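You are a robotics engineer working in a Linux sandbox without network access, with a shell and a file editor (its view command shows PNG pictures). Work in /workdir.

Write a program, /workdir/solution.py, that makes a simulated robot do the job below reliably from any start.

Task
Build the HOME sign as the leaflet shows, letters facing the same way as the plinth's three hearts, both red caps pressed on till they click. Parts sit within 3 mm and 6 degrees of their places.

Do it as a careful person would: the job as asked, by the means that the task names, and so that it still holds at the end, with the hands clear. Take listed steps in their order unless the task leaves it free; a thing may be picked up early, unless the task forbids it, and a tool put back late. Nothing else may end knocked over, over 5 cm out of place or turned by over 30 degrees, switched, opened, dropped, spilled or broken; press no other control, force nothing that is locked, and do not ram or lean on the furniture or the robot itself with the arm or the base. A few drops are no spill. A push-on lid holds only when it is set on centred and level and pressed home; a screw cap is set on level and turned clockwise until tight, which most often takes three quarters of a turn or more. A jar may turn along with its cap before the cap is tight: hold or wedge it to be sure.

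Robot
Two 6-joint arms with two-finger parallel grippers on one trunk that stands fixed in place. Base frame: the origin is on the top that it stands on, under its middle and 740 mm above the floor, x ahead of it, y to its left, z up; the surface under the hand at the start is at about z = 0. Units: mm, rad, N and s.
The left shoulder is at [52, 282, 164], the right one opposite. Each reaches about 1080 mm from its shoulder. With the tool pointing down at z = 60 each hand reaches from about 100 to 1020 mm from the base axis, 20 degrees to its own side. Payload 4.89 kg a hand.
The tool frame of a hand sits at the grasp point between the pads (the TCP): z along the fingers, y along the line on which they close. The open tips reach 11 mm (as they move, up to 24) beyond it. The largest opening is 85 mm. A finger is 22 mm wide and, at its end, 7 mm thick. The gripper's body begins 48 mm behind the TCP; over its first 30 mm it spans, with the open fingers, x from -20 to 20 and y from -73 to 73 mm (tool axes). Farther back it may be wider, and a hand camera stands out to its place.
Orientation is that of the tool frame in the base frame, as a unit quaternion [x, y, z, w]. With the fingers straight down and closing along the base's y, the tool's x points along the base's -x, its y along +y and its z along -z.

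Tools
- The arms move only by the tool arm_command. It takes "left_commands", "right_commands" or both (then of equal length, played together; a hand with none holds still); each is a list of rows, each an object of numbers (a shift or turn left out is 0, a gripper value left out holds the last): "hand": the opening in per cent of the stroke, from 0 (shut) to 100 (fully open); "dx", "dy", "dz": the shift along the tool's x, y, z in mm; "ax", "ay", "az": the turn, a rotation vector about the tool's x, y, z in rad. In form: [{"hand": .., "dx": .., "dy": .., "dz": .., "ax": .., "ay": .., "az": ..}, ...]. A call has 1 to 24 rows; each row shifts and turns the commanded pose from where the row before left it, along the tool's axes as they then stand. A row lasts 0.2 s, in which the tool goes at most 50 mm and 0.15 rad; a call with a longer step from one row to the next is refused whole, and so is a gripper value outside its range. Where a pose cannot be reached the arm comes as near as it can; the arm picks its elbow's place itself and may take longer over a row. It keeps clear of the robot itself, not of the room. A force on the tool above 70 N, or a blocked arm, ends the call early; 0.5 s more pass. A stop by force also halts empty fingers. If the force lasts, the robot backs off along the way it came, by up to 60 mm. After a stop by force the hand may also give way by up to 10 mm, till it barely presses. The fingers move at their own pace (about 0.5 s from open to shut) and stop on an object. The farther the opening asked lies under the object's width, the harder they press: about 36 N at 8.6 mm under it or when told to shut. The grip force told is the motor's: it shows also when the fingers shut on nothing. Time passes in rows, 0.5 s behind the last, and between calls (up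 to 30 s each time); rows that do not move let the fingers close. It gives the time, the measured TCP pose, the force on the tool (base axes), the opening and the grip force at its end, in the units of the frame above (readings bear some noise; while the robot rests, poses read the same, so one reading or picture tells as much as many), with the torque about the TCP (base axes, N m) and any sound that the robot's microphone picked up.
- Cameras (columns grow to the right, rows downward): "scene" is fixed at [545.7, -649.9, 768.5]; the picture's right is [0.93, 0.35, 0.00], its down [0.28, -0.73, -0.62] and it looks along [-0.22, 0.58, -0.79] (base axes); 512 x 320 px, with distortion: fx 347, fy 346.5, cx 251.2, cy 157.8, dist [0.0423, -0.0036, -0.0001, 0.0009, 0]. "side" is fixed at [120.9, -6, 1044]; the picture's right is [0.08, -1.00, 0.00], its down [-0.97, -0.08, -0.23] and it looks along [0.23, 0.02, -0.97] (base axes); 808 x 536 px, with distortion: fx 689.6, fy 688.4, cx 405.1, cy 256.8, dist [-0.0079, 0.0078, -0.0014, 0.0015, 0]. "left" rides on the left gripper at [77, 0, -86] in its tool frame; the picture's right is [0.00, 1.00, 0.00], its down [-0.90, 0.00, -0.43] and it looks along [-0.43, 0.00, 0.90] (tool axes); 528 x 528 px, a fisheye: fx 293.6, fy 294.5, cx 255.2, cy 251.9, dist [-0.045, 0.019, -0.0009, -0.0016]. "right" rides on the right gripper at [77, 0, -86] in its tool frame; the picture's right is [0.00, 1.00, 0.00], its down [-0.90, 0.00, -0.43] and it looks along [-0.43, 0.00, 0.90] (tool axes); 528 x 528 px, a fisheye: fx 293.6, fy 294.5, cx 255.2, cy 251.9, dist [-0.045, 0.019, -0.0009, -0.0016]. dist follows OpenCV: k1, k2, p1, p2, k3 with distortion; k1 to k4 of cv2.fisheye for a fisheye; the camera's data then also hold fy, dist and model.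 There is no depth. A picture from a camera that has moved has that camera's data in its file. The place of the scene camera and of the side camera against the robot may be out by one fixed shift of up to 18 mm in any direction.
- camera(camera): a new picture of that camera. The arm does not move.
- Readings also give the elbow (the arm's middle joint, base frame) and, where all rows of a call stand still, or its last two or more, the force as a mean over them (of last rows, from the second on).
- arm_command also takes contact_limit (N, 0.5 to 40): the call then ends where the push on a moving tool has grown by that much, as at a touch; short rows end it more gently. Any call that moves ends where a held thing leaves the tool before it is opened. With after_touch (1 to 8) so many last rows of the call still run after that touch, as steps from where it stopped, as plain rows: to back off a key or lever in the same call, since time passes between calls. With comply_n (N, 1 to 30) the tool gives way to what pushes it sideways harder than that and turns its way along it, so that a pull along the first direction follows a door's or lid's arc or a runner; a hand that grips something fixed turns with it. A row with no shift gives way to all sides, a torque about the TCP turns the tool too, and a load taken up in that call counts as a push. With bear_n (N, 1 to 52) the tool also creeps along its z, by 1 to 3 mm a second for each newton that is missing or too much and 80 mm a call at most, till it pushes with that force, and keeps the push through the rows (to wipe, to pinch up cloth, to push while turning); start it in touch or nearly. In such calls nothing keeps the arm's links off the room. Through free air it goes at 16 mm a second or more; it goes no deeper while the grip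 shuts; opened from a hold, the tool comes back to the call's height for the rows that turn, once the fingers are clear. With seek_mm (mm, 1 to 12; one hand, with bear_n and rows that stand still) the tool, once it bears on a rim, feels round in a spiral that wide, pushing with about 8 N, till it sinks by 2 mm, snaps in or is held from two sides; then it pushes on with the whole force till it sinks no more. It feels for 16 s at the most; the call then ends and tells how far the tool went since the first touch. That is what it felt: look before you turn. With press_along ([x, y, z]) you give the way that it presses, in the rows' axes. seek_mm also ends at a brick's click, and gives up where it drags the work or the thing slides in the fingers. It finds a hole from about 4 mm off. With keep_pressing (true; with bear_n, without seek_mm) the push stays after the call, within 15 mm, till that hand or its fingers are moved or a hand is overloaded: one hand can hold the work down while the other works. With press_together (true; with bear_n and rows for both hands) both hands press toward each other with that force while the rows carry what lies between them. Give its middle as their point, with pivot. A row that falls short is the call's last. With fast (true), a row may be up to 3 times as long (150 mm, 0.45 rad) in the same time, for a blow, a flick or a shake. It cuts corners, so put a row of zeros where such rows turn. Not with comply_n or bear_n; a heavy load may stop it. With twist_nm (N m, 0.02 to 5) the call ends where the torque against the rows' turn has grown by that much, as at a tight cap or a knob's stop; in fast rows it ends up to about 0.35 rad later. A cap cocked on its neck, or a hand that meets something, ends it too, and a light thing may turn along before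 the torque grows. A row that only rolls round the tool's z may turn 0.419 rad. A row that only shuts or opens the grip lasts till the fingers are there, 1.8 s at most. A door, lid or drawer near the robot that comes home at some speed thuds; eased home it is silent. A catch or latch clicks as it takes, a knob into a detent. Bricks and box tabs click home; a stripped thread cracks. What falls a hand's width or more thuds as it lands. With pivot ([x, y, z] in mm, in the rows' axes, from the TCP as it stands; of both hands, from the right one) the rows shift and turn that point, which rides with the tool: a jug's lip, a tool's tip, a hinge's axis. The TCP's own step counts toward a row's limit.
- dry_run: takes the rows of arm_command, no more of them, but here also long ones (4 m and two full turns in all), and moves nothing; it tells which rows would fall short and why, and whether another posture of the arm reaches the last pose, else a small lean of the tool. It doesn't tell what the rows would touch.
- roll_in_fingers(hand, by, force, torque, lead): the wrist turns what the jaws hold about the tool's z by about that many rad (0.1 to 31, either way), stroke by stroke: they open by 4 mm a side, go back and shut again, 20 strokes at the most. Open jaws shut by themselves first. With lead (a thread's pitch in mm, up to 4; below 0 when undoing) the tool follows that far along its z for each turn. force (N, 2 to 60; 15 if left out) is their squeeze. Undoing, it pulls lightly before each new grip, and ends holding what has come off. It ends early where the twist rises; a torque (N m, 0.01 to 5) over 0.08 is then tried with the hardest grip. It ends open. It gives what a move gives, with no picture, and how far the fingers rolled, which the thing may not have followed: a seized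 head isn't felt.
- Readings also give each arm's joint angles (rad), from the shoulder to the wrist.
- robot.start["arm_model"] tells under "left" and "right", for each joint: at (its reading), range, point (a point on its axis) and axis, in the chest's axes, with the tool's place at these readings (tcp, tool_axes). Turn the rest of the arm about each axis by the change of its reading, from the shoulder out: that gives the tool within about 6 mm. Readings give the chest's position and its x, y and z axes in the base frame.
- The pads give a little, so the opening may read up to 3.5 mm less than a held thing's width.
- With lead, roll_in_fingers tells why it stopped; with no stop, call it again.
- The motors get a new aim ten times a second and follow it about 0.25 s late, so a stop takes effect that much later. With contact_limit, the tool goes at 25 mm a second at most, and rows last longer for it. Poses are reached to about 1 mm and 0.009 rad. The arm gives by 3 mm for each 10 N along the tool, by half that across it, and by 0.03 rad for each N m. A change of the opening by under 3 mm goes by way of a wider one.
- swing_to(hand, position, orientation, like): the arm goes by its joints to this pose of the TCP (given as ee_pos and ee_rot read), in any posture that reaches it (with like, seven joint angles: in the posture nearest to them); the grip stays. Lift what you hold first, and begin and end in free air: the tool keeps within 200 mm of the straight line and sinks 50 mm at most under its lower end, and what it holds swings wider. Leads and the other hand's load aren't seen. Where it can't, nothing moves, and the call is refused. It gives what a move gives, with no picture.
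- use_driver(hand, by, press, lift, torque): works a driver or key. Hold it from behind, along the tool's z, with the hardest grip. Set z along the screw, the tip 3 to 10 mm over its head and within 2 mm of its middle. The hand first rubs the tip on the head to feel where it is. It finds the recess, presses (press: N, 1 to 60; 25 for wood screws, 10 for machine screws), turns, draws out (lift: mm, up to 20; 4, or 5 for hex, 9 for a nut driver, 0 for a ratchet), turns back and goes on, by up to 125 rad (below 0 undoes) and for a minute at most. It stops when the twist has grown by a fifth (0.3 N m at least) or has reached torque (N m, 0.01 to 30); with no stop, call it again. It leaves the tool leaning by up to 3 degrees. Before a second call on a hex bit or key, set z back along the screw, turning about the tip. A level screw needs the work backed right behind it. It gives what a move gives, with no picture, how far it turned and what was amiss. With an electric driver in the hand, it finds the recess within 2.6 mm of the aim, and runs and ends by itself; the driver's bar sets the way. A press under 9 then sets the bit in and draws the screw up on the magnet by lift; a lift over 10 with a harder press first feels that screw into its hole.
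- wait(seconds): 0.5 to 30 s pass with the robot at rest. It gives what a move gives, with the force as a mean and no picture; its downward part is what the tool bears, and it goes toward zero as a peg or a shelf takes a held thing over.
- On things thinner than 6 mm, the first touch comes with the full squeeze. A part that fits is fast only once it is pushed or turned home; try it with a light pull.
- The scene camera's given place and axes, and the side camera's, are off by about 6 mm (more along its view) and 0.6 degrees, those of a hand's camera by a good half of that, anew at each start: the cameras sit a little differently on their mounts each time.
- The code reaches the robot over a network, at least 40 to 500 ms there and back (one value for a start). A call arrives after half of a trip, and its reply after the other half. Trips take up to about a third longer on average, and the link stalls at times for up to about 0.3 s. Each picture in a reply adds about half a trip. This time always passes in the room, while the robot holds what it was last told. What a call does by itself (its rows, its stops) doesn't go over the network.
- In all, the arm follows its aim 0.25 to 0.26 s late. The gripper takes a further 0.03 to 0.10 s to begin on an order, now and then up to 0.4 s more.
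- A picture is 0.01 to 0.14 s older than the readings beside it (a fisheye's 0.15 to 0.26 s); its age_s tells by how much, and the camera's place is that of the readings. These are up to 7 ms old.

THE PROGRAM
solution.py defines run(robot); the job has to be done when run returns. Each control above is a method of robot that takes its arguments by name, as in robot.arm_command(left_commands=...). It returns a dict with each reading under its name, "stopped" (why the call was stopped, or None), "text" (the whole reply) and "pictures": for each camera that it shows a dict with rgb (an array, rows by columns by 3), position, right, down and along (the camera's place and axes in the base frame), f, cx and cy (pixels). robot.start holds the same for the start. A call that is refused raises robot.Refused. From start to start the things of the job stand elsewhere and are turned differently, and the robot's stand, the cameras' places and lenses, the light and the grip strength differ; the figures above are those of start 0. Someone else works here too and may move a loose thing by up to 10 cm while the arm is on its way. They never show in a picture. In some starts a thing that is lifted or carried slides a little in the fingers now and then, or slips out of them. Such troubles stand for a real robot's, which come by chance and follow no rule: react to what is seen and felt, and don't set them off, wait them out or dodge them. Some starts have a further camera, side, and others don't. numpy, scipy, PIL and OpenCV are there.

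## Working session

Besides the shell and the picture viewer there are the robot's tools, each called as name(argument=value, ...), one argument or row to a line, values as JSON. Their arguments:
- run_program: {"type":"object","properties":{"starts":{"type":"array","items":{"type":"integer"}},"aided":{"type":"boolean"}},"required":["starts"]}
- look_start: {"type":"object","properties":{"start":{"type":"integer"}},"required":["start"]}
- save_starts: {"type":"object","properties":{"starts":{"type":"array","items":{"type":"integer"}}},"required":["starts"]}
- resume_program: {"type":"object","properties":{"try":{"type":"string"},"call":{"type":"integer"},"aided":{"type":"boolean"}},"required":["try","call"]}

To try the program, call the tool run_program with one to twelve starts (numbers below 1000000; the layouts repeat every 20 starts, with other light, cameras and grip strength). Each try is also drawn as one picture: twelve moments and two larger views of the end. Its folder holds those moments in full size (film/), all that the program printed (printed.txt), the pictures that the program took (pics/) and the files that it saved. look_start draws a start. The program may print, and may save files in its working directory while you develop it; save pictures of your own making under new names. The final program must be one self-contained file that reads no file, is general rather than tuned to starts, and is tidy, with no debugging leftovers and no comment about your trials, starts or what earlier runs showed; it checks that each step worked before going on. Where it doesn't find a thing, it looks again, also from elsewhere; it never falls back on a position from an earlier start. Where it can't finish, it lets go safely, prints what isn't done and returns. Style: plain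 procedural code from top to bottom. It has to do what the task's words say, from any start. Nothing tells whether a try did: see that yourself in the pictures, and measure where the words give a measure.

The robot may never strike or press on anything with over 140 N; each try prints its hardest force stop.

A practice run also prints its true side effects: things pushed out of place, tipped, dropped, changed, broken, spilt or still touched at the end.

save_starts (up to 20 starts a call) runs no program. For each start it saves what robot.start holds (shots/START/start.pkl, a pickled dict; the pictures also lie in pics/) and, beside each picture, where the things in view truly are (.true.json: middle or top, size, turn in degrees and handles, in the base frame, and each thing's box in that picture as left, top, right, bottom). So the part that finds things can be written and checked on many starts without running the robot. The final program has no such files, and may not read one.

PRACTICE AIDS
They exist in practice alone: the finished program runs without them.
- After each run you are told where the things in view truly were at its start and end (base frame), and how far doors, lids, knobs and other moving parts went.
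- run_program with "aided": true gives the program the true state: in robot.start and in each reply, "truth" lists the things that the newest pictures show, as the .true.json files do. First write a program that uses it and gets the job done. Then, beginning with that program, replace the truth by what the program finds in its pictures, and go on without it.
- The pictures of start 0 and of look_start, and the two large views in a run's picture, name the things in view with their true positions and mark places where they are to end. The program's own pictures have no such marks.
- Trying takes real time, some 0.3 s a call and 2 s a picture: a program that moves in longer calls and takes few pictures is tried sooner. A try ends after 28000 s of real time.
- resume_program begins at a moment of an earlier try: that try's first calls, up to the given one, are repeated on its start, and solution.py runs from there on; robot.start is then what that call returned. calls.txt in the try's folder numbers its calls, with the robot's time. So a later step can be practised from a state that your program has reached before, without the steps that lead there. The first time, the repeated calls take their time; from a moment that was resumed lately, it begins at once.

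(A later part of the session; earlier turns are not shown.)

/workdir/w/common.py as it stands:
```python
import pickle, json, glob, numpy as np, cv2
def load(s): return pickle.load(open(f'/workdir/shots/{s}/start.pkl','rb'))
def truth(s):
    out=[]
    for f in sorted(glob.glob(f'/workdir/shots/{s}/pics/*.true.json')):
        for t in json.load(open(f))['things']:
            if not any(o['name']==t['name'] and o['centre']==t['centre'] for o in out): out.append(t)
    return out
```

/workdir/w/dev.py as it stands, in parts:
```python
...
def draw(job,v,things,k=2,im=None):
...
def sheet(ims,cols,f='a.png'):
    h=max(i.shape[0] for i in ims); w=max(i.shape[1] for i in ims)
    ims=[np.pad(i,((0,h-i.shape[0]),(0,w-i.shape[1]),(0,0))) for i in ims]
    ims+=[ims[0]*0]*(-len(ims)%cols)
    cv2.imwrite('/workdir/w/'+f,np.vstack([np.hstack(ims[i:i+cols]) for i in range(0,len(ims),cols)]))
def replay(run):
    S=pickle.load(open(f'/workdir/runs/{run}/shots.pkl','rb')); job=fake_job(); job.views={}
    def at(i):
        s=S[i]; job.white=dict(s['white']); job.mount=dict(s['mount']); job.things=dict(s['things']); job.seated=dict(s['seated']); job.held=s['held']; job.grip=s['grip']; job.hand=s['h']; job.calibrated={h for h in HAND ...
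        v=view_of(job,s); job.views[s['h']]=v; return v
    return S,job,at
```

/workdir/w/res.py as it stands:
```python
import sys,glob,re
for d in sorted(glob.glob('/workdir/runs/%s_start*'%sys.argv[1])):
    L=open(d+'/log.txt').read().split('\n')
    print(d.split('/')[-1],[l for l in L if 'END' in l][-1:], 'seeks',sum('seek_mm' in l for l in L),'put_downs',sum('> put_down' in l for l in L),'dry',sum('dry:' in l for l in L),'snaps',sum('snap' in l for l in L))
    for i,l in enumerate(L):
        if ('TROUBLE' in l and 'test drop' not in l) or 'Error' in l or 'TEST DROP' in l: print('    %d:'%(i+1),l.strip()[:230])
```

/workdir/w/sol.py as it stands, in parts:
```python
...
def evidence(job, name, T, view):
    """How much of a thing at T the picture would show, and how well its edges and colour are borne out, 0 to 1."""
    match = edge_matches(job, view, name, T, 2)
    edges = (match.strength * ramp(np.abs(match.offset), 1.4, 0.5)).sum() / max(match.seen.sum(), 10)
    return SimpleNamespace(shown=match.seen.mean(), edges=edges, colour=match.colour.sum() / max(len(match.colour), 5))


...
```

```bash
cd /workdir; python3 w/res.py 013 | grep -v "has moved" | cut -c1-160; grep -n -B7 -m1 "M block has moved" runs/013_start50/log.txt | cut -c1-200;  grep -n -B7 -m1 "rail has moved" runs/013_start50/log.txt | cut -c1-200; grep mount runs/013_start50/log.txt
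```

```text
013_start41 ['END calls 403 pictures 63 real 406 s robot t 523.2'] seeks 0 put_downs 0 dry 0 snaps 2
    185: !! TROUBLE the rail did not go down on its dowel
    234: !! TROUBLE the first cap did not go down on its dowel
013_start42 ['END calls 393 pictures 64 real 485 s robot t 762.8'] seeks 0 put_downs 1 dry 0 snaps 2
013_start47 ['END calls 396 pictures 62 real 497 s robot t 734.7'] seeks 0 put_downs 0 dry 4 snaps 2
013_start48 ['END calls 356 pictures 57 real 412 s robot t 612.8'] seeks 0 put_downs 0 dry 0 snaps 2
013_start49 ['END calls 366 pictures 56 real 362 s robot t 497.3'] seeks 0 put_downs 0 dry 0 snaps 2
013_start50 ['END calls 759 pictures 138 real 808 s robot t 1204.2'] seeks 0 put_downs 1 dry 0 snaps 0
    249: !! TROUBLE the E block did not go down on its dowel
130-     picture 33 right T(397.2 -117.9 78.1|y-90.3 t0.3)
131-     picture 34 right T(362.9 -67.1 80.9|y157.6 t0.1)
132-     faces [T(399.0 -79.4 22.1|y-96.0 t0.3),27.53]
133-   studied M block T(399.0 -79.4 22.1|y-96.0 t0.3) err [-0.98  0.56  0.1 ] yaw -1.0 (true tilt 0) [0.99, 0.97]
134-     cmd right 1 {} stop:  pos [362.9 -67.1  80.9] F [-0.2  0.7 -0.2] w 60.6 t 334.1
135-  > pick  M block plan(right T(399.0 -79.4 37.3|y84.0 t0.2) w44 gap8 grip[-0.    0.   15.23]) {'chances': 4} @206
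136-     picture 35 right T(398.7 -78.8 88.0|y84.2 t0.5)
137:    !! TROUBLE the M block has moved
315-     picture 82 right T(325.5 -365.9 125.7|y-135.0 t0.2)
316-      stock: rail from T(329.3 -360.8 12.3|y26.8 t1.3) T(331.0 -354.4 11.9|y28.7 t1.5) err [-2.04  1.64 -5.08] yaw 179.7 (true tilt 6)
317-     picture 83 right T(335.8 -355.3 124.1|y-22.8 t0.0)
318-   studied rail T(331.5 -354.9 15.6|y28.2 t5.0) err [-1.55  1.1  -1.4 ] yaw 179.2 (true tilt 6) [0.93, 0.79]
319-     cmd right 1 {} stop:  pos [ 335.8 -355.3  124. ] F [-0.1 -0.2  0.8] w 41.7 t 777.8
320-  > pick  rail plan(right T(305.6 -370.2 35.6|y28.4 t3.4) w26 gap8 grip[30.    0.   20.07]) {'chances': 4} @483
321-     picture 84 right T(306.6 -373.6 85.6|y28.3 t3.3)
322:    !! TROUBLE the rail has moved
 mount [ 1.7  -0.2   1.61] [-1.41 -1.57  5.82] [0.9, 0.92, 0.91, 0.81]
 mount [1.56 0.79 3.83] [-5.3   0.51 -8.4 ] [0.95, 0.92, 0.89, 0.76]
```

```bash
cd /workdir/w; sed -n 1,48p ../runs/013_start50/log.txt | grep -v "stock:" | cut -c1-170; grep "studied" ../runs/013_start50/log.txt | cut -c1-150 | head -12; cat > t2.py <<'E'
from dev import *
S,job,at=replay('013_start50')
ims=[]
for i,n in ((34,'M block'),(35,'M block'),(83,'rail'),(84,'rail')):
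    v=at(i+(i in(34,83))); T=job.things[n]; v=at(i); print(i,evidence(job,n,T,v)); ims.append(draw(job,v,{n:T},k=2)[150:800,130:930])
sheet(ims,2)
E
python3 t2.py
```

```text
> first_look   @0
   picture 0 left T(345.2 150.0 299.8|y180.0 t0.0)
   picture 1 right T(345.4 -150.6 300.7|y180.0 t0.0)
> calibrate  right  @7
   picture 2 right T(148.3 -116.3 138.3|y-157.5 t0.2)
   picture 3 right T(239.7 -26.3 138.1|y67.7 t0.1)
   picture 4 right T(291.8 -168.2 200.9|y-45.3 t0.0)
   picture 5 right T(277.0 -63.3 136.7|y22.7 t0.3)
 mount [ 1.7  -0.2   1.61] [-1.41 -1.57  5.82] [0.9, 0.92, 0.91, 0.81]
 picture 6 right T(344.9 -150.2 301.3|y179.9 t0.2)
 picture 7 right T(370.6 -398.7 279.7|y179.9 t0.2)
> calibrate  left  @33
  > park  right  @33
   picture 8 left T(154.5 -111.0 137.9|y-157.7 t0.2)
   picture 9 left T(235.5 -30.2 138.7|y68.0 t0.3)
   picture 10 left T(292.2 -165.2 201.1|y-45.0 t0.3)
   picture 11 left T(280.0 -64.0 138.4|y22.1 t0.3)
 mount [1.56 0.79 3.83] [-5.3   0.51 -8.4 ] [0.95, 0.92, 0.89, 0.76]
 picture 12 left T(344.0 149.7 300.8|y179.9 t0.2)
 picture 13 left T(368.7 398.9 281.5|y-179.7 t0.3)
> study  plinth [view8,view9,view10,view11]  @61
   faces [T(213.6 -89.6 19.0|y50.4 t0.0),26.88]
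 studied plinth T(213.6 -89.6 19.0|y50.4 t0.0) err [-0.37  0.39 -0.  ] yaw 0.4 (true tilt 0) [0.95, 0.92, 0.89, 0.76]
> fetch  H block  @61
  > study  H block  @61
     picture 14 left T(360.2 6.6 77.4|y179.9 t0.2)
     picture 15 left T(412.3 37.8 78.4|y67.6 t0.1)
     faces [T(397.6 3.9 22.2|y-125.6 t0.3),37.31]
   studied H block T(397.6 3.9 22.2|y-125.6 t0.3) err [-0.39 -0.05  0.21] yaw 0.4 (true tilt 0) [0.8, 0.96]
     cmd left 1 {} stop:  pos [412.3  37.8  78.4] F [-0.3 -0.3 -0.7] w 60.5 t 122.4
  > pick  H block plan(left T(397.5 4.0 37.4|y54.4 t0.3) w44 gap8 grip[ 0.    0.   15.23]) {'chances': 4} @73
     picture 16 left T(397.8 4.7 88.4|y54.4 t0.2)
 studied plinth T(213.6 -89.6 19.0|y50.4 t0.0) err [-0.37  0.39 -0.  ] yaw 0.4 (true tilt 0) [0.95, 0.92, 0.89, 0.76]
   studied H block T(397.6 3.9 22.2|y-125.6 t0.3) err [-0.39 -0.05  0.21] yaw 0.4 (true tilt 0) [0.8, 0.96]
   studied heart block T(330.1 243.2 27.6|y-62.0 t0.2) err [0.15 0.16 0.64] yaw 1.0 (true tilt 0) [0.89, 0.75]
   studied M block T(433.8 -92.6 22.4|y-95.3 t0.1) err [-1.17  0.38  0.4 ] yaw -0.3 (true tilt 0) [0.83, 0.62, 0.9, 0.86]
   studied M block T(399.0 -79.4 22.1|y-96.0 t0.3) err [-0.98  0.56  0.1 ] yaw -1.0 (true tilt 0) [0.99, 0.97]
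   studied M block T(398.8 -79.9 22.3|y-96.1 t0.1) err [-1.16  0.09  0.27] yaw -1.1 (true tilt 0) [0.61, 0.9, 0.92]
   studied M block T(399.0 -79.7 22.1|y-96.3 t0.1) err [-0.98  0.27  0.12] yaw -1.3 (true tilt 0) [0.77, 0.84, 0.88]
   studied M block T(398.9 -79.8 22.4|y-96.0 t0.2) err [-1.06  0.19  0.39] yaw -1.0 (true tilt 0) [0.65, 0.89, 0.96]
   studied M block T(398.8 -80.0 22.4|y-96.0 t0.2) err [-1.18  0.04  0.39] yaw -1.0 (true tilt 0) [0.96, 0.88]
   studied M block T(398.9 -79.8 22.2|y-96.0 t0.1) err [-1.15  0.23  0.23] yaw -1.0 (true tilt 0) [0.59, 0.91, 0.92]
   studied E block T(221.6 126.0 27.2|y-177.8 t0.3) err [-0.44  1.04  0.18] yaw -0.8 (true tilt 0) [0.98, 0.79]
   studied M block T(398.8 -79.7 22.5|y-95.9 t0.2) err [-1.22  0.28  0.46] yaw -0.9 (true tilt 0) [0.96, 0.98]
34 namespace(shown=np.float64(1.0), edges=np.float64(0.9678494343915355), colour=np.float32(0.96925473))
35 namespace(shown=np.float64(1.0), edges=np.float64(0.3596886996871175), colour=np.float32(0.93099856))
83 namespace(shown=np.float64(0.946969696969697), edges=np.float64(0.7910868481472342), colour=np.float32(0.94628215))
84 namespace(shown=np.float64(1.0), edges=np.float64(0.06714605209842378), colour=np.float32(0.20298618))
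```

View /workdir/w/a.png

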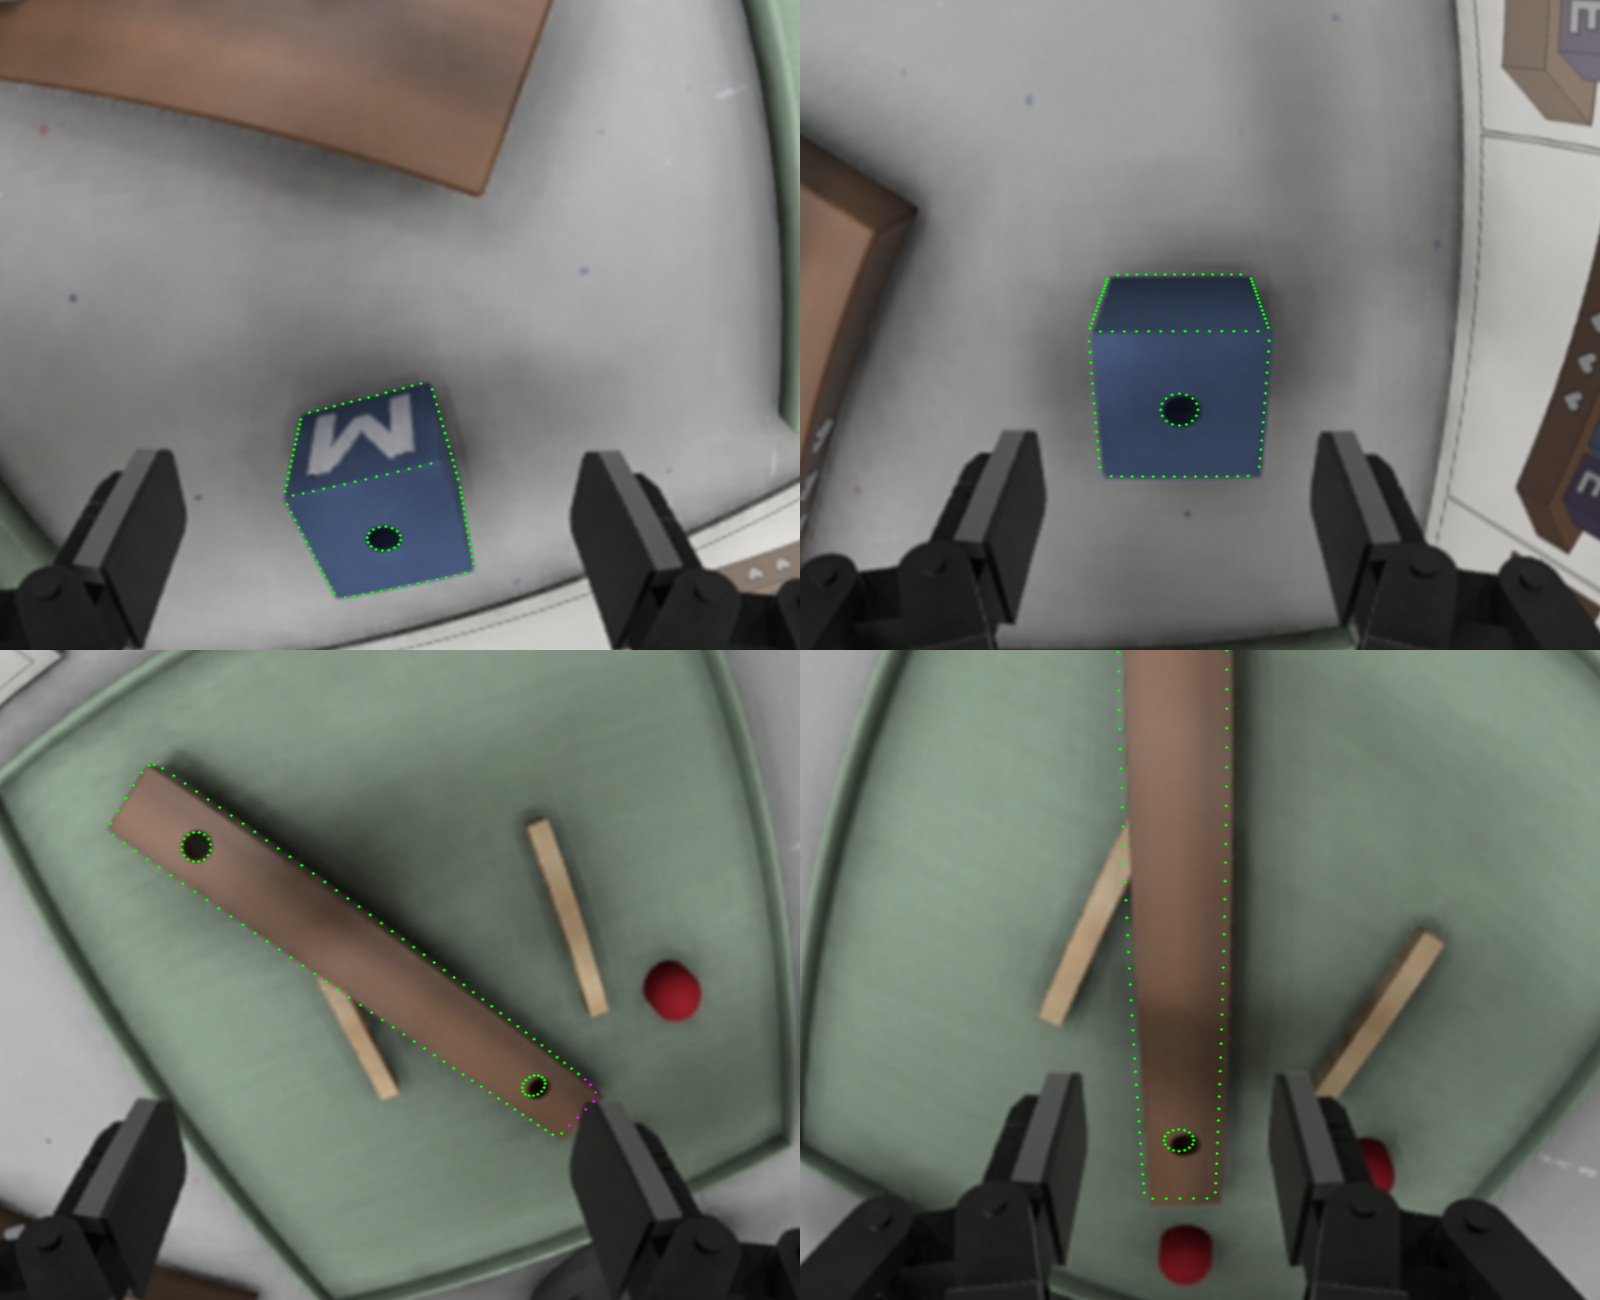

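```bash
cd /workdir; ls; ls w w/src; wc -l w/src/*.py; cat w/src/p0_head.py w/src/p1_motion.py
```

```text
pics
runs
shots
solution.py
start0
w
w:
__pycache__
a.png
b.png
build.py
collect.py
common.py
dev.py
drops.py
ed.py
meas.py
mv.py
o1.txt
o2.txt
res.py
side0.png
side1.png
side2.png
side3.png
side4.png
sol.py
src
src_012
t1.py
t2.py
t3.py
t4.py
t5.py
t6.py
t7.py
tracing.py

w/src:
p0_head.py
p1_motion.py
p2_shapes.py
p3_view.py
p4_find.py
p5_plan.py
p6_skills.py
p7_run.py
   61 w/src/p0_head.py
  153 w/src/p1_motion.py
  212 w/src/p2_shapes.py
  105 w/src/p3_view.py
  294 w/src/p4_find.py
  252 w/src/p5_plan.py
  324 w/src/p6_skills.py
  150 w/src/p7_run.py
 1551 total
"""Builds the HOME sign: four letter blocks onto the plinth's dowels, then the rail, then two caps.

Everything is measured with the hand cameras. Poses are 4x4 matrices in the base frame; mm and rad.
A thing's own frame has z up along its hole; the letter, and the plinth's hearts, face its -y.
"""
import itertools
from types import SimpleNamespace

import cv2
import numpy as np
from scipy.spatial.transform import Rotation

HANDS = ("left", "right")
SIDE = {"left": 1.0, "right": -1.0}
X, Y, Z = np.eye(3)


class Trouble(Exception):
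    """A step did not work out; the job looks at the table again and has another go."""


# ---------------------------------------------------------------- poses

def pose(p=(0, 0, 0), turn=(0, 0, 0)):
    """A pose from a position and a rotation vector or matrix."""
    T = np.eye(4)
    turn = np.asarray(turn, float)
    T[:3, :3] = turn if turn.ndim == 2 else cv2.Rodrigues(turn.reshape(3, 1))[0]
    T[:3, 3] = p
    return T


def inverse(T):
    return pose(-T[:3, :3].T @ T[:3, 3], T[:3, :3].T)


def apply(T, points):
    return np.asarray(points, float) @ T[:3, :3].T + T[:3, 3]


def shifted(T, by):
    return pose(T[:3, 3] + by, T[:3, :3])


def rotation_vector(R):
    return Rotation.from_matrix(R).as_rotvec()


def apart(A, B):
    """Distance and angle between two poses."""
    return np.linalg.norm(A[:3, 3] - B[:3, 3]), np.linalg.norm(rotation_vector(A[:3, :3].T @ B[:3, :3]))


def unit(v):
    return v / np.maximum(np.linalg.norm(v, axis=-1, keepdims=True), 1e-9)


def pointing_down(p, yaw=0.0, lean=0.0):
    """A tool pose with the fingers down, leaned about their closing line; at yaw 0 the camera is on the near side."""
    return pose(p, yaw * Z) @ pose(turn=(np.pi + lean) * Y)


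# ---------------------------------------------------------------- arms

def read_arm(start):
    """Link lengths and joint ranges of the left arm; the right one is its mirror image."""
    model = start["arm_model"]["left"]
    base, shoulder, _, elbow, wrist1, wrist2, wrist3 = np.array(model["point"])
    across, ahead, along = np.array([model["axis"][1], model["axis"][5], model["tool_axes"][2]])

    def in_plane(v):
        return np.linalg.norm(v - (v @ across) * across)

    return SimpleNamespace(base=base + start["chest position"], upper=in_plane(elbow - shoulder),
                           fore=in_plane(wrist1 - elbow), offset=abs((wrist2 - base) @ across),
                           wrist=abs((wrist3 - wrist2) @ ahead), tool=(model["tcp"] - wrist2) @ along,
                           limits=np.delete(model["range"], 2, axis=0))


def mirrored(hand, T):
    M = np.diag([1, SIDE[hand], 1, 1])
    return M @ T @ M


def forward(arm, hand, q):
    """The tool pose at these six joint angles."""
    T = pose(arm.base, -q[0] * Z) @ pose(turn=q[1] * Y) @ pose(arm.upper * Z, q[2] * Y)
    T = T @ pose(arm.fore * Z, -q[3] * Y) @ pose((arm.wrist, -arm.offset, 0), (q[4] - np.pi / 2) * X)
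    return mirrored(hand, T @ pose(-arm.tool * Z, q[5] * Z) @ pose(turn=np.pi * Y))


def joints(arm, hand, T, margin=0.0):
    """The joint angles for a tool pose, elbow up, or None where it is out of range."""
    T = mirrored(hand, T)
    x, z = T[:3, 0], T[:3, 2]
    centre = T[:3, 3] - arm.tool * z - arm.base
    radius = np.hypot(centre[0], centre[1])
    if radius < arm.offset + 20:
        return None
    heading = np.arctan2(centre[1], centre[0]) + np.arcsin(arm.offset / radius)
    ahead = np.array([np.cos(heading), np.sin(heading), 0])
    across = np.array([-ahead[1], ahead[0], 0])
    axis = unit(np.cross(z, across))
    wrist = centre - arm.wrist * axis
    out, up = wrist @ ahead, wrist[2]
    bend = (out ** 2 + up ** 2 - arm.upper ** 2 - arm.fore ** 2) / (2 * arm.upper * arm.fore)
    if abs(bend) > 1 - margin:
        return None
    elbow = np.arccos(bend)
    shoulder = np.arctan2(out, up) - np.arctan2(arm.fore * np.sin(elbow), arm.upper + arm.fore * bend)
    q = np.array([-heading, shoulder, elbow, shoulder + elbow - np.arctan2(-axis[2], axis @ ahead),
                  np.pi / 2 + np.arctan2(z @ across, z @ np.cross(across, axis)),
                  np.arctan2(np.cross(z, axis) @ x, -axis @ x)])
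    return q if np.all((q > arm.limits[:, 0] + margin) & (q < arm.limits[:, 1] - margin)) else None


def tool_pose(job, hand):
    return pose(job.reading[hand + "_ee_pos"], Rotation.from_quat(job.reading[hand + "_ee_rot"]).as_matrix())


def opening(job, hand):
    return job.reading[hand + "_grip_width"]


def force(job, hand):
    return np.array(job.reading[hand + "_contact_force"])


def rows_through(poses):
    rows = []
    for A, B in zip(poses, poses[1:]):
        step = inverse(A) @ B
        values = [*step[:3, 3], *rotation_vector(step[:3, :3])]
        rows.append(dict(zip(("dx", "dy", "dz", "ax", "ay", "az"), map(float, values))))
    return rows


def between(A, B, s):
    turn = rotation_vector(A[:3, :3].T @ B[:3, :3])
    return pose((1 - s) * A[:3, 3] + s * B[:3, 3], A[:3, :3]) @ pose(turn=s * turn)


def eased(poses, step):
    """Poses one row apart along a chain of poses, slow at both ends."""
    gaps = [apart(A, B) for A, B in zip(poses, poses[1:])]
    marks = np.cumsum([0] + [max(d / step, a / 0.14, 1e-6) for d, a in gaps])
    count = int(np.ceil(marks[-1] + 2)) if marks[-1] > 0.3 else 1
    speed = np.minimum(1, np.minimum(np.arange(count) + 1, count - np.arange(count)) / 3)
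    out = [poses[0]]
    for at in np.cumsum(speed) / speed.sum() * marks[-1]:
        i = min(np.searchsorted(marks, at) - 1, len(gaps) - 1)
        out.append(between(poses[i], poses[i + 1], (at - marks[i]) / (marks[i + 1] - marks[i])))
    return out


def command(job, hand, rows, **options):
    """Plays the rows and tells why they were stopped, or None."""
    for first in range(0, len(rows), 24):
        try:
            job.reading = job.robot.arm_command(**{hand + "_commands": rows[first:first + 24]}, **options)
        except job.robot.Refused as refusal:
            raise Trouble(f"the {hand} arm refused a move: {refusal}")
        heard = job.reading["text"].partition("heard:")[2].partition("\n")[0]
        job.clicked = job.clicked or "snap" in heard or "click" in heard
        if job.reading["stopped"]:
            break
    return job.reading["stopped"]


def follow(job, hand, poses, step=45.0):
    """Moves through free air along the poses."""
    for chain in (list(poses), [poses[-1]]):
        stopped = command(job, hand, rows_through(eased([tool_pose(job, hand)] + chain, step)) + [{"dx": 0.0}])
        distance, angle = apart(tool_pose(job, hand), poses[-1])
        if not stopped and distance < 12 and angle < 0.06:
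            return
        if stopped or distance > 30:
            break
    raise Trouble(f"the {hand} hand did not arrive: {stopped or 'it fell short'}")


def set_opening(job, hand, width):
    command(job, hand, [{"hand": float(np.clip(width / 0.85, 0, 100))}])


def sweep(arm, hand, A, B, straight):
    """Poses from A to B, in a line or round the arm's base, with the wrist turning the way that its range allows."""
    qa, qb = joints(arm, hand, A, -0.01), joints(arm, hand, B)
    if qa is None or qb is None:
        return [B]
    count = int(max(apart(A, B)[0] / 70, np.abs(qa - qb).max() / 0.45)) + 1
    poses = []
    for s in np.arange(1, count) / count:
        T = forward(arm, hand, (1 - s) * qa + s * qb)
        line = (1 - s) * A[:3, 3] + s * B[:3, 3]
        T[:3, 3] = line if straight else (T[0, 3], T[1, 3], line[2])
        poses.append(T)
    return poses + [B]


def robot_reaches(job, hand, poses):
    """Asks the robot whether the arm can follow these poses without meeting itself."""
    picks = np.unique(np.linspace(0, len(poses) - 1, 24).round().astype(int))
    try:
        rows = rows_through([tool_pose(job, hand)] + [poses[i] for i in picks])
        return "short" not in job.robot.dry_run(**{hand + "_commands": rows})["text"]
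    except job.robot.Refused:
        return False


def parking_pose(arm, hand):
    """High up and turned inward, which swings the shoulder back out of the other arm's way."""
    return forward(arm, hand, np.array([0.44, -0.2, 1.0, 0.8, np.pi / 2, 0.44]))
```

```bash
cd /workdir; cat w/src/p2_shapes.py w/src/p3_view.py
```

```text
# ---------------------------------------------------------------- the kit

BLOCKS = {"H block": -78.0, "heart block": -26.0, "M block": 26.0, "E block": 78.0}   # dowel's x on the plinth
CAPS = ("first cap", "second cap")
PARTS = (*BLOCKS, "rail", *CAPS)
TRAYS = ("first tray", "second tray")
COLOUR = {"plinth": "brown", "H block": "black", "heart block": "white", "M block": "blue", "E block": "purple",
          "rail": "brown", "first cap": "red", "second cap": "red", "first tray": "green", "second tray": "green"}
HALF = {"plinth": (120, 42.5, 15), "block": (22, 22, 22), "rail": (108, 13, 6), "cap": (11, 11, 10.5),
        "tray": (140, 160, 8)}
HALF = {kind: np.array(half, float) for kind, half in HALF.items()}
REST_HEIGHT = {"plinth": 19.0, "block": 24.5, "rail": 15.0, "cap": 13.0, "tray": 8.0}   # of the middle, roughly
EDGE_RADIUS = {"plinth": 1.2, "block": 0.8, "rail": 0.7, "tray": 0.5}
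HOLES = {"block": [(0.0, 4.75)], "rail": [(-78.0, 4.95), (78.0, 4.95)]}   # x and radius
STROKES = {"H block": (6.5, [[(-9, -14), (-9, 14)], [(9, -14), (9, 14)], [(-9, 0), (9, 0)]]),   # pen width, lines
           "heart block": (16, [[(-8, 6), (0, -5), (8, 6)]]),
           "M block": (6.5, [[(-12, -14), (-12, 13), (0, -6), (12, 13), (12, -14)]]),
           "E block": (6.5, [[(8, 13), (-9, 13), (-9, -13), (8, -13)], [(-9, 0), (7, 0)]]),
           "plinth": (8, [[(x - 3.5, 2.5), (x, -2.5), (x + 3.5, 2.5)] for x in (-26, 0, 26)])}
DOWEL_RADIUS = 4.0
TRAY_FLOOR, TRAY_RIM = 5.0, 4.5
LEAFLET_WIDTH, LEAFLET_LENGTH, LEAFLET_SLOPE = 420.0, 322.0, np.radians(55)
CAMERA_MOUNT = pose((77, 0, -86), [[0, -0.9026, -0.4305], [1, 0, 0], [0, -0.4305, 0.9026]])


def kind_of(name):
    return name.split()[-1]


def dowel_tip(x):
    """Height of a dowel's tip over the plinth's middle: the outer two are long."""
    return 80.0 if abs(x) > 50 else 45.0


def box(T, low, high):
    """A box between two corners given in the frame T, as its pose and half size."""
    low, high = np.array(low, float), np.array(high, float)
    return T @ pose((low + high) / 2), np.abs(high - low) / 2


ROBOT_BODY = [box(pose(), (-100, -50, 0), (50, 50, 25)), box(pose(), (-60, -30, 0), (30, 30, 1100))] \
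    + [box(pose((60, y, 0)), (-85, -85, 0), (85, 85, 230)) for y in (-420, 420)]


def solids(name, T):
    """A thing as a list of boxes."""
    kind = kind_of(name)
    if kind == "leaflet":
        depth, half = LEAFLET_LENGTH * np.cos(LEAFLET_SLOPE), LEAFLET_WIDTH / 2
        return [box(T @ pose(turn=-LEAFLET_SLOPE * Y), (0, -half, -150), (LEAFLET_LENGTH, half, 0)),
                box(T, (depth + 15, -1500, 0), (depth + 300, 1500, 1500))]   # the wall behind it
    hx, hy, hz = HALF[kind]
    if kind == "tray":
        boxes = [box(T, (-hx, -hy, -hz), (hx, hy, TRAY_FLOOR - hz))]
        for s in (-1, 1):   # the rims, and the two ribs that a tray may have
            boxes += [box(T, (s * hx, -hy, -hz), (s * (hx - TRAY_RIM), hy, hz)),
                      box(T, (-hx, s * hy, -hz), (hx, s * (hy - TRAY_RIM), hz)),
                      box(T, (s * 41, -50, -hz), (s * 49, 50, 5))]
        return boxes
    boxes = [(T, HALF[kind])]
    if kind == "plinth":
        r = DOWEL_RADIUS
        boxes += [box(T, (x - r, -r, hz), (x + r, r, dowel_tip(x))) for x in BLOCKS.values()]
    return boxes


def seats(name):
    """The poses on the plinth in which a part is in its place."""
    if name in BLOCKS:
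        return [pose((BLOCKS[name], 0, 37))]
    if name == "rail":
        return [pose((0, 0, 65), turn) for turn in Rotation.create_group("D2").as_matrix()]
    return [pose((x, 0, 82.3), yaw * Z) for x in (-78, 78) for yaw in np.arange(24) * np.pi / 12]


def finger_reach(width):
    """How far the fingertips stand out beyond the TCP: they swing on links as they close."""
    return np.sqrt(57.15 ** 2 - (width / 2 - 4.9) ** 2) - 32.3


def finger_solids(T, width):
    """The fingers and the gripper's front as boxes."""
    y, tip = width / 2, finger_reach(width)
    boxes = [box(T, (-20, -73, -78), (20, 73, -53))]
    for s in (-1, 1):
        boxes += [box(T, (-11, s * y, tip - 38), (11, s * (y + 7.5), tip)),
                  box(T, (-11, s * (y + 7), tip - 38), (11, s * (y + 14), tip - 13)),
                  box(T, (-19, s * (y - 2), -48), (19, s * (y + 31), tip - 40))]
    return boxes


def hand_solids(T, width):
    """The whole hand as boxes: fingers, body, camera and the case on the far side."""
    return finger_solids(T, width) + [box(T, (-42, -45, -245), (42, 45, -70)), box(T, (40, -24, -130), (104, 24, -66)),
                                      box(T, (-85, -30, -150), (-40, 30, -80))]


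def arm_solids(arm, hand, q):
    """Upper arm, forearm and wrist as boxes."""
    upper = pose(arm.base, -q[0] * Z) @ pose(turn=q[1] * Y)
    fore = upper @ pose(arm.upper * Z, q[2] * Y)
    wrist = fore @ pose(arm.fore * Z, -q[3] * Y)
    boxes = [box(upper, (-60, -200, -40), (60, -75, arm.upper + 60)), box(fore, (-55, -75, -60), (55, 55, arm.fore + 45)),
             box(wrist, (-50, -arm.offset - 45, -50), (arm.wrist + 45, 0, 50))]
    return [(mirrored(hand, T), half) for T, half in boxes]


def stacked(boxes):
    poses = np.array([T for T, _ in boxes])
    return poses[:, :3, :3], poses[:, :3, 3], np.array([half for _, half in boxes])


def extent(boxes):
    """The lowest and the highest x, y and z of the boxes."""
    R, centre, half = stacked(boxes)
    reach = (np.abs(R) @ half[:, :, None])[:, :, 0]
    return (centre - reach).min(0), (centre + reach).max(0)


def behind(eye, points, boxes, grow):
    """Which points the boxes hide from the eye."""
    R, centre, half = stacked(boxes)
    start = (eye - centre)[:, None] @ R
    way = (points - eye)[None] @ R
    way = np.where(np.abs(way) < 1e-9, 1e-9, way)
    reach = (half[:, None] + grow) * np.sign(way)
    enter, leave = ((-reach - start) / way).max(2), ((reach - start) / way).min(2)
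    return np.any((enter < leave) & (enter < 1) & (leave > 0), axis=0)


def gaps(first, second):
    """The room between each box of one list and each of another, along their best separating axis."""
    (Ra, ca, ha), (Rb, cb, hb) = stacked(first), stacked(second)
    a, b = np.broadcast_arrays(Ra.transpose(0, 2, 1)[:, None], Rb.transpose(0, 2, 1)[None])
    crossed = np.cross(a[:, :, :, None], b[:, :, None]).reshape(len(ca), len(cb), 9, 3)
    axes = np.concatenate([a, b, unit(crossed + 1e-7 * Z)], axis=2)
    spans = np.abs(axes @ Ra[:, None]) @ ha[:, None, :, None] + np.abs(axes @ Rb[None]) @ hb[None, :, :, None]
    return (np.abs(axes @ (cb[None] - ca[:, None])[..., None]) - spans).max(axis=(2, 3))


def circle(angles):
    return np.stack([np.cos(angles), np.sin(angles), 0 * angles], axis=1)


def cap_surface():
    rise = np.linspace(0, np.pi / 2, 10)
    profile = [(10.8, -10.5)] + list(zip(10.9 * np.cos(rise), 0.5 + 9.7 * np.sin(rise)))
    return np.vstack([r * circle(np.linspace(0, 2 * np.pi, 36, endpoint=False)) + z * Z for r, z in profile])


CAP_SURFACE = cap_surface()


def cap_outline(eye):
    ahead = unit(-eye)
    aside = unit(np.cross(ahead, X if abs(ahead[0]) < 0.8 else Y))
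    rays = CAP_SURFACE - eye
    flat = np.stack([rays @ aside, rays @ np.cross(ahead, aside)], axis=1) / (rays @ ahead)[:, None]
    hull = cv2.convexHull((1000 * flat).astype(np.float32), returnPoints=False)[:, 0]
    hull = np.append(hull, hull[0])
    length = np.append(0, np.cumsum(np.linalg.norm(np.diff(flat[hull], axis=0), axis=1)))
    at = np.linspace(0, length[-1], 48, endpoint=False)
    points = np.stack([np.interp(at, length, c) for c in CAP_SURFACE[hull].T], axis=1)
    return [(points, np.roll(points, -1, 0) - np.roll(points, 1, 0), True)]


def box_outline(half, radius, eye, spacing):
    parts = []
    for along in range(3):
        a, b, c = np.roll(np.eye(3), -along, axis=0)
        steps = np.linspace(-1, 1, max(2, int(2 * half[along] / spacing))) * (half[along] - 3)
        for m, n in itertools.product((b, -b), (c, -c)):
            middle = (m + n) * (half - radius)
            sight = unit(eye - middle)
            facing = [(unit(eye - normal * half) @ normal, 2 * np.abs(other) @ half) for normal, other in ((m, n), (n, m))]
            seen = [cosine > 0 for cosine, _ in facing]
            if all(seen) and min(cosine * depth for cosine, depth in facing) > 0.014 * np.linalg.norm(eye):
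                out = unit(m + n)
            elif any(seen) and not all(seen):
                out = unit(np.cross(a, sight))
                out = out * np.sign(out @ (m + n))
            else:
                continue
            parts.append((middle + radius * out + steps[:, None] * a, np.tile(a, (len(steps), 1)), not all(seen)))
    return parts


def outline(kind, eye):
    """The edges of a thing as seen from the eye, in the thing's frame: points, directions, and which are its contour."""
    half = HALF[kind]
    if kind == "cap":
        parts = cap_outline(eye)
    else:
        parts = box_outline(half, EDGE_RADIUS[kind], eye, {"block": 3, "tray": 10}.get(kind, 5))
    if kind == "tray":
        parts = [part for part in parts if part[2]]
    if abs(eye[2]) - half[2] > 0.35 * np.linalg.norm(eye):
        ring = circle(np.linspace(0, 2 * np.pi, 16, endpoint=False))
        for x, radius in HOLES.get(kind, []):
            parts.append((radius * ring + (x, 0, np.sign(eye[2]) * half[2]), np.cross(Z, ring), False))
    if kind == "plinth":
        for x in BLOCKS.values():
            away = unit((x * X - eye) * (1, 1, 0))
            heights = np.arange(dowel_tip(x) - 4, half[2] + 6, -4)
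            for side in (np.cross(Z, away), np.cross(away, Z)):
                parts.append((x * X + DOWEL_RADIUS * side + heights[:, None] * Z, np.tile(Z, (len(heights), 1)), False))
            rim = circle(np.arctan2(away[1], away[0]) + np.linspace(-0.9, 0.9, 7))
            parts.append((3.3 * rim + (x, 0, dowel_tip(x)), np.cross(Z, rim), False))
    return (np.vstack([p[0] for p in parts]), unit(np.vstack([p[1] for p in parts])),
            np.concatenate([np.full(len(p[0]), p[2]) for p in parts]))



# ---------------------------------------------------------------- pictures

def make_view(job, hand, picture):
    """A hand camera's picture, freed of its colour cast, with all that is needed to measure in it."""
    axes = np.column_stack([picture["right"], picture["down"], picture["along"]])
    rgb = cv2.GaussianBlur(np.asarray(picture["rgb"], np.float32), (0, 0), 0.6)
    if hand not in job.white:
        job.white[hand] = white_balance(rgb)
    lit = cv2.erode((cv2.blur(rgb.max(2), (5, 5)) > 12).astype(np.uint8), np.ones((9, 9), np.uint8))
    lit = cv2.fillConvexPoly(np.zeros_like(lit), cv2.convexHull(cv2.findNonZero(lit)), 1)
    lit = cv2.erode(lit, np.ones((7, 7), np.uint8), borderValue=0)
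    rgb = rgb / job.white[hand]
    level = np.percentile(rgb[:rgb.shape[0] // 2, :, 1][lit[:rgb.shape[0] // 2] > 0], 65)
    rgb = rgb * np.float32(150 / level)
    return SimpleNamespace(hand=hand, given=pose(picture["position"], Rotation.from_matrix(axes).as_matrix()),
                           lens=picture, rgb=rgb, lit=lit, colours=colour_maps(rgb), greenness=greenness(rgb),
                           fingers=finger_solids(tool_pose(job, hand), opening(job, hand)))


def white_balance(rgb):
    """The colour cast of a picture that shows mostly the grey table."""
    pixels = rgb[:rgb.shape[0] // 2:3, ::3].reshape(-1, 3)
    pixels = pixels[(pixels.min(1) > 40) & (pixels.max(1) < 245)]
    tint = np.log(pixels[:, [0, 2]] / pixels[:, [1]])
    tint = tint[(np.abs(tint[:, 0] - tint[:, 1]) < 0.4) & (np.abs(tint.sum(1)) < 0.5)]
    tint = tint[tint.sum(1) > np.percentile(tint.sum(1), 85) - 0.15]   # leaves out the green trays
    red, blue = np.exp(np.median(tint, axis=0))
    return np.array([red, 1, blue], np.float32)


def ramp(values, zero, one):
    return np.clip((values - zero) / (one - zero), 0, 1)


def greenness(rgb):
    logs = np.log(cv2.GaussianBlur(rgb, (0, 0), 0.8) + 8)
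    return 60 * ramp(logs[..., [1]] - logs[..., [0, 2]], 0.01, 0.13)


def colour_maps(rgb):
    """For each colour of the kit, how much each pixel looks like it, from 0 to 1."""
    logs = np.log(cv2.GaussianBlur(rgb, (0, 0), 0.6) + 8)
    red, blue, light = logs[..., 0] - logs[..., 1], logs[..., 2] - logs[..., 1], logs.max(2) - np.float32(np.log(158))
    around = cv2.medianBlur(np.clip(rgb[::4, ::4, 1], 0, 255).astype(np.uint8), 45)
    standing_out = logs[..., 1] - np.log(cv2.resize(around, rgb.shape[1::-1]).astype(np.float32) + 8)
    return {"green": ramp(red, -0.03, -0.07) * ramp(blue, -0.02, -0.06),
            "brown": ramp(red, 0.04, 0.09) * ramp(blue, -0.01, -0.06) * ramp(red, 0.7, 0.5),
            "blue": ramp(red, -0.06, -0.12) * ramp(blue, 0.08, 0.14),
            "purple": ramp(red, -0.06, 0.0) * ramp(blue, 0.16, 0.26) * ramp(red - blue, 0.15, 0.0),
            "red": ramp(red, 0.45, 0.75),
            "black": ramp(light, -0.5, -0.75) * ramp(np.abs(red), 0.17, 0.1) * ramp(np.abs(blue - 0.06), 0.2, 0.13),
            "white": ramp(standing_out, 0.04, 0.2) * ramp(np.abs(red), 0.12, 0.08) * ramp(np.abs(blue - 0.04), 0.14, 0.1)}


def camera_pose(job, view):
    return view.given @ job.mount[view.hand]


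def distorted(lens, angle):
    return angle * np.polyval([*lens["dist"][3::-1], 1], angle * angle)


def project(lens, camera, points):
    """Pixels of points in a fisheye picture."""
    local = (points - camera[:3, 3]) @ camera[:3, :3]
    off_axis = np.maximum(np.hypot(local[..., 0], local[..., 1]), 1e-9)
    scale = distorted(lens, np.minimum(np.arctan2(off_axis, local[..., 2]), 1.5)) / off_axis
    return local[..., :2] * scale[..., None] * (lens["f"], lens["fy"]) + (lens["cx"], lens["cy"])


def onto_plane(lens, camera, pixels, height):
    """Where the rays through these pixels meet a level plane."""
    flat = (pixels - (lens["cx"], lens["cy"])) / (lens["f"], lens["fy"])
    angles = np.linspace(0, 1.5, 200)
    angle = np.interp(np.linalg.norm(flat, axis=1), distorted(lens, angles), angles)
    rays = np.column_stack([unit(flat) * np.sin(angle)[:, None], np.cos(angle)]) @ camera[:3, :3].T
    return camera[:3, 3] + rays * ((height - camera[2, 3]) / np.minimum(rays[:, 2], -0.01))[:, None]


def sample(image, pixels, method=cv2.INTER_LINEAR):
    """The image's values at a table of pixels."""
    return cv2.remap(image, pixels.astype(np.float32), None, method)


def places(job):
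    """The poses of all things whose place is known: lying about, seated on the plinth or held."""
    known = dict(job.things)
    if "plinth" in known:
        known.update({name: known["plinth"] @ T for name, T in job.seated.items()})
    if job.held:
        known[job.held] = tool_pose(job, job.hand) @ job.grip
    return known


def visible(job, view, points, name=None, grow=1.5):
    """Which points show in the picture: inside it, and not behind the fingers or a known thing other than name."""
    camera = camera_pose(job, view)
    boxes = view.fingers + ROBOT_BODY
    for other, T in places(job).items():
        if other != name and kind_of(other) != "tray":
            boxes += solids(other, T)
    inside = sample(view.lit, project(view.lens, camera, points)[None], cv2.INTER_NEAREST)[0] > 0
    return inside & ~behind(camera[:3, 3], points, boxes, grow)
```

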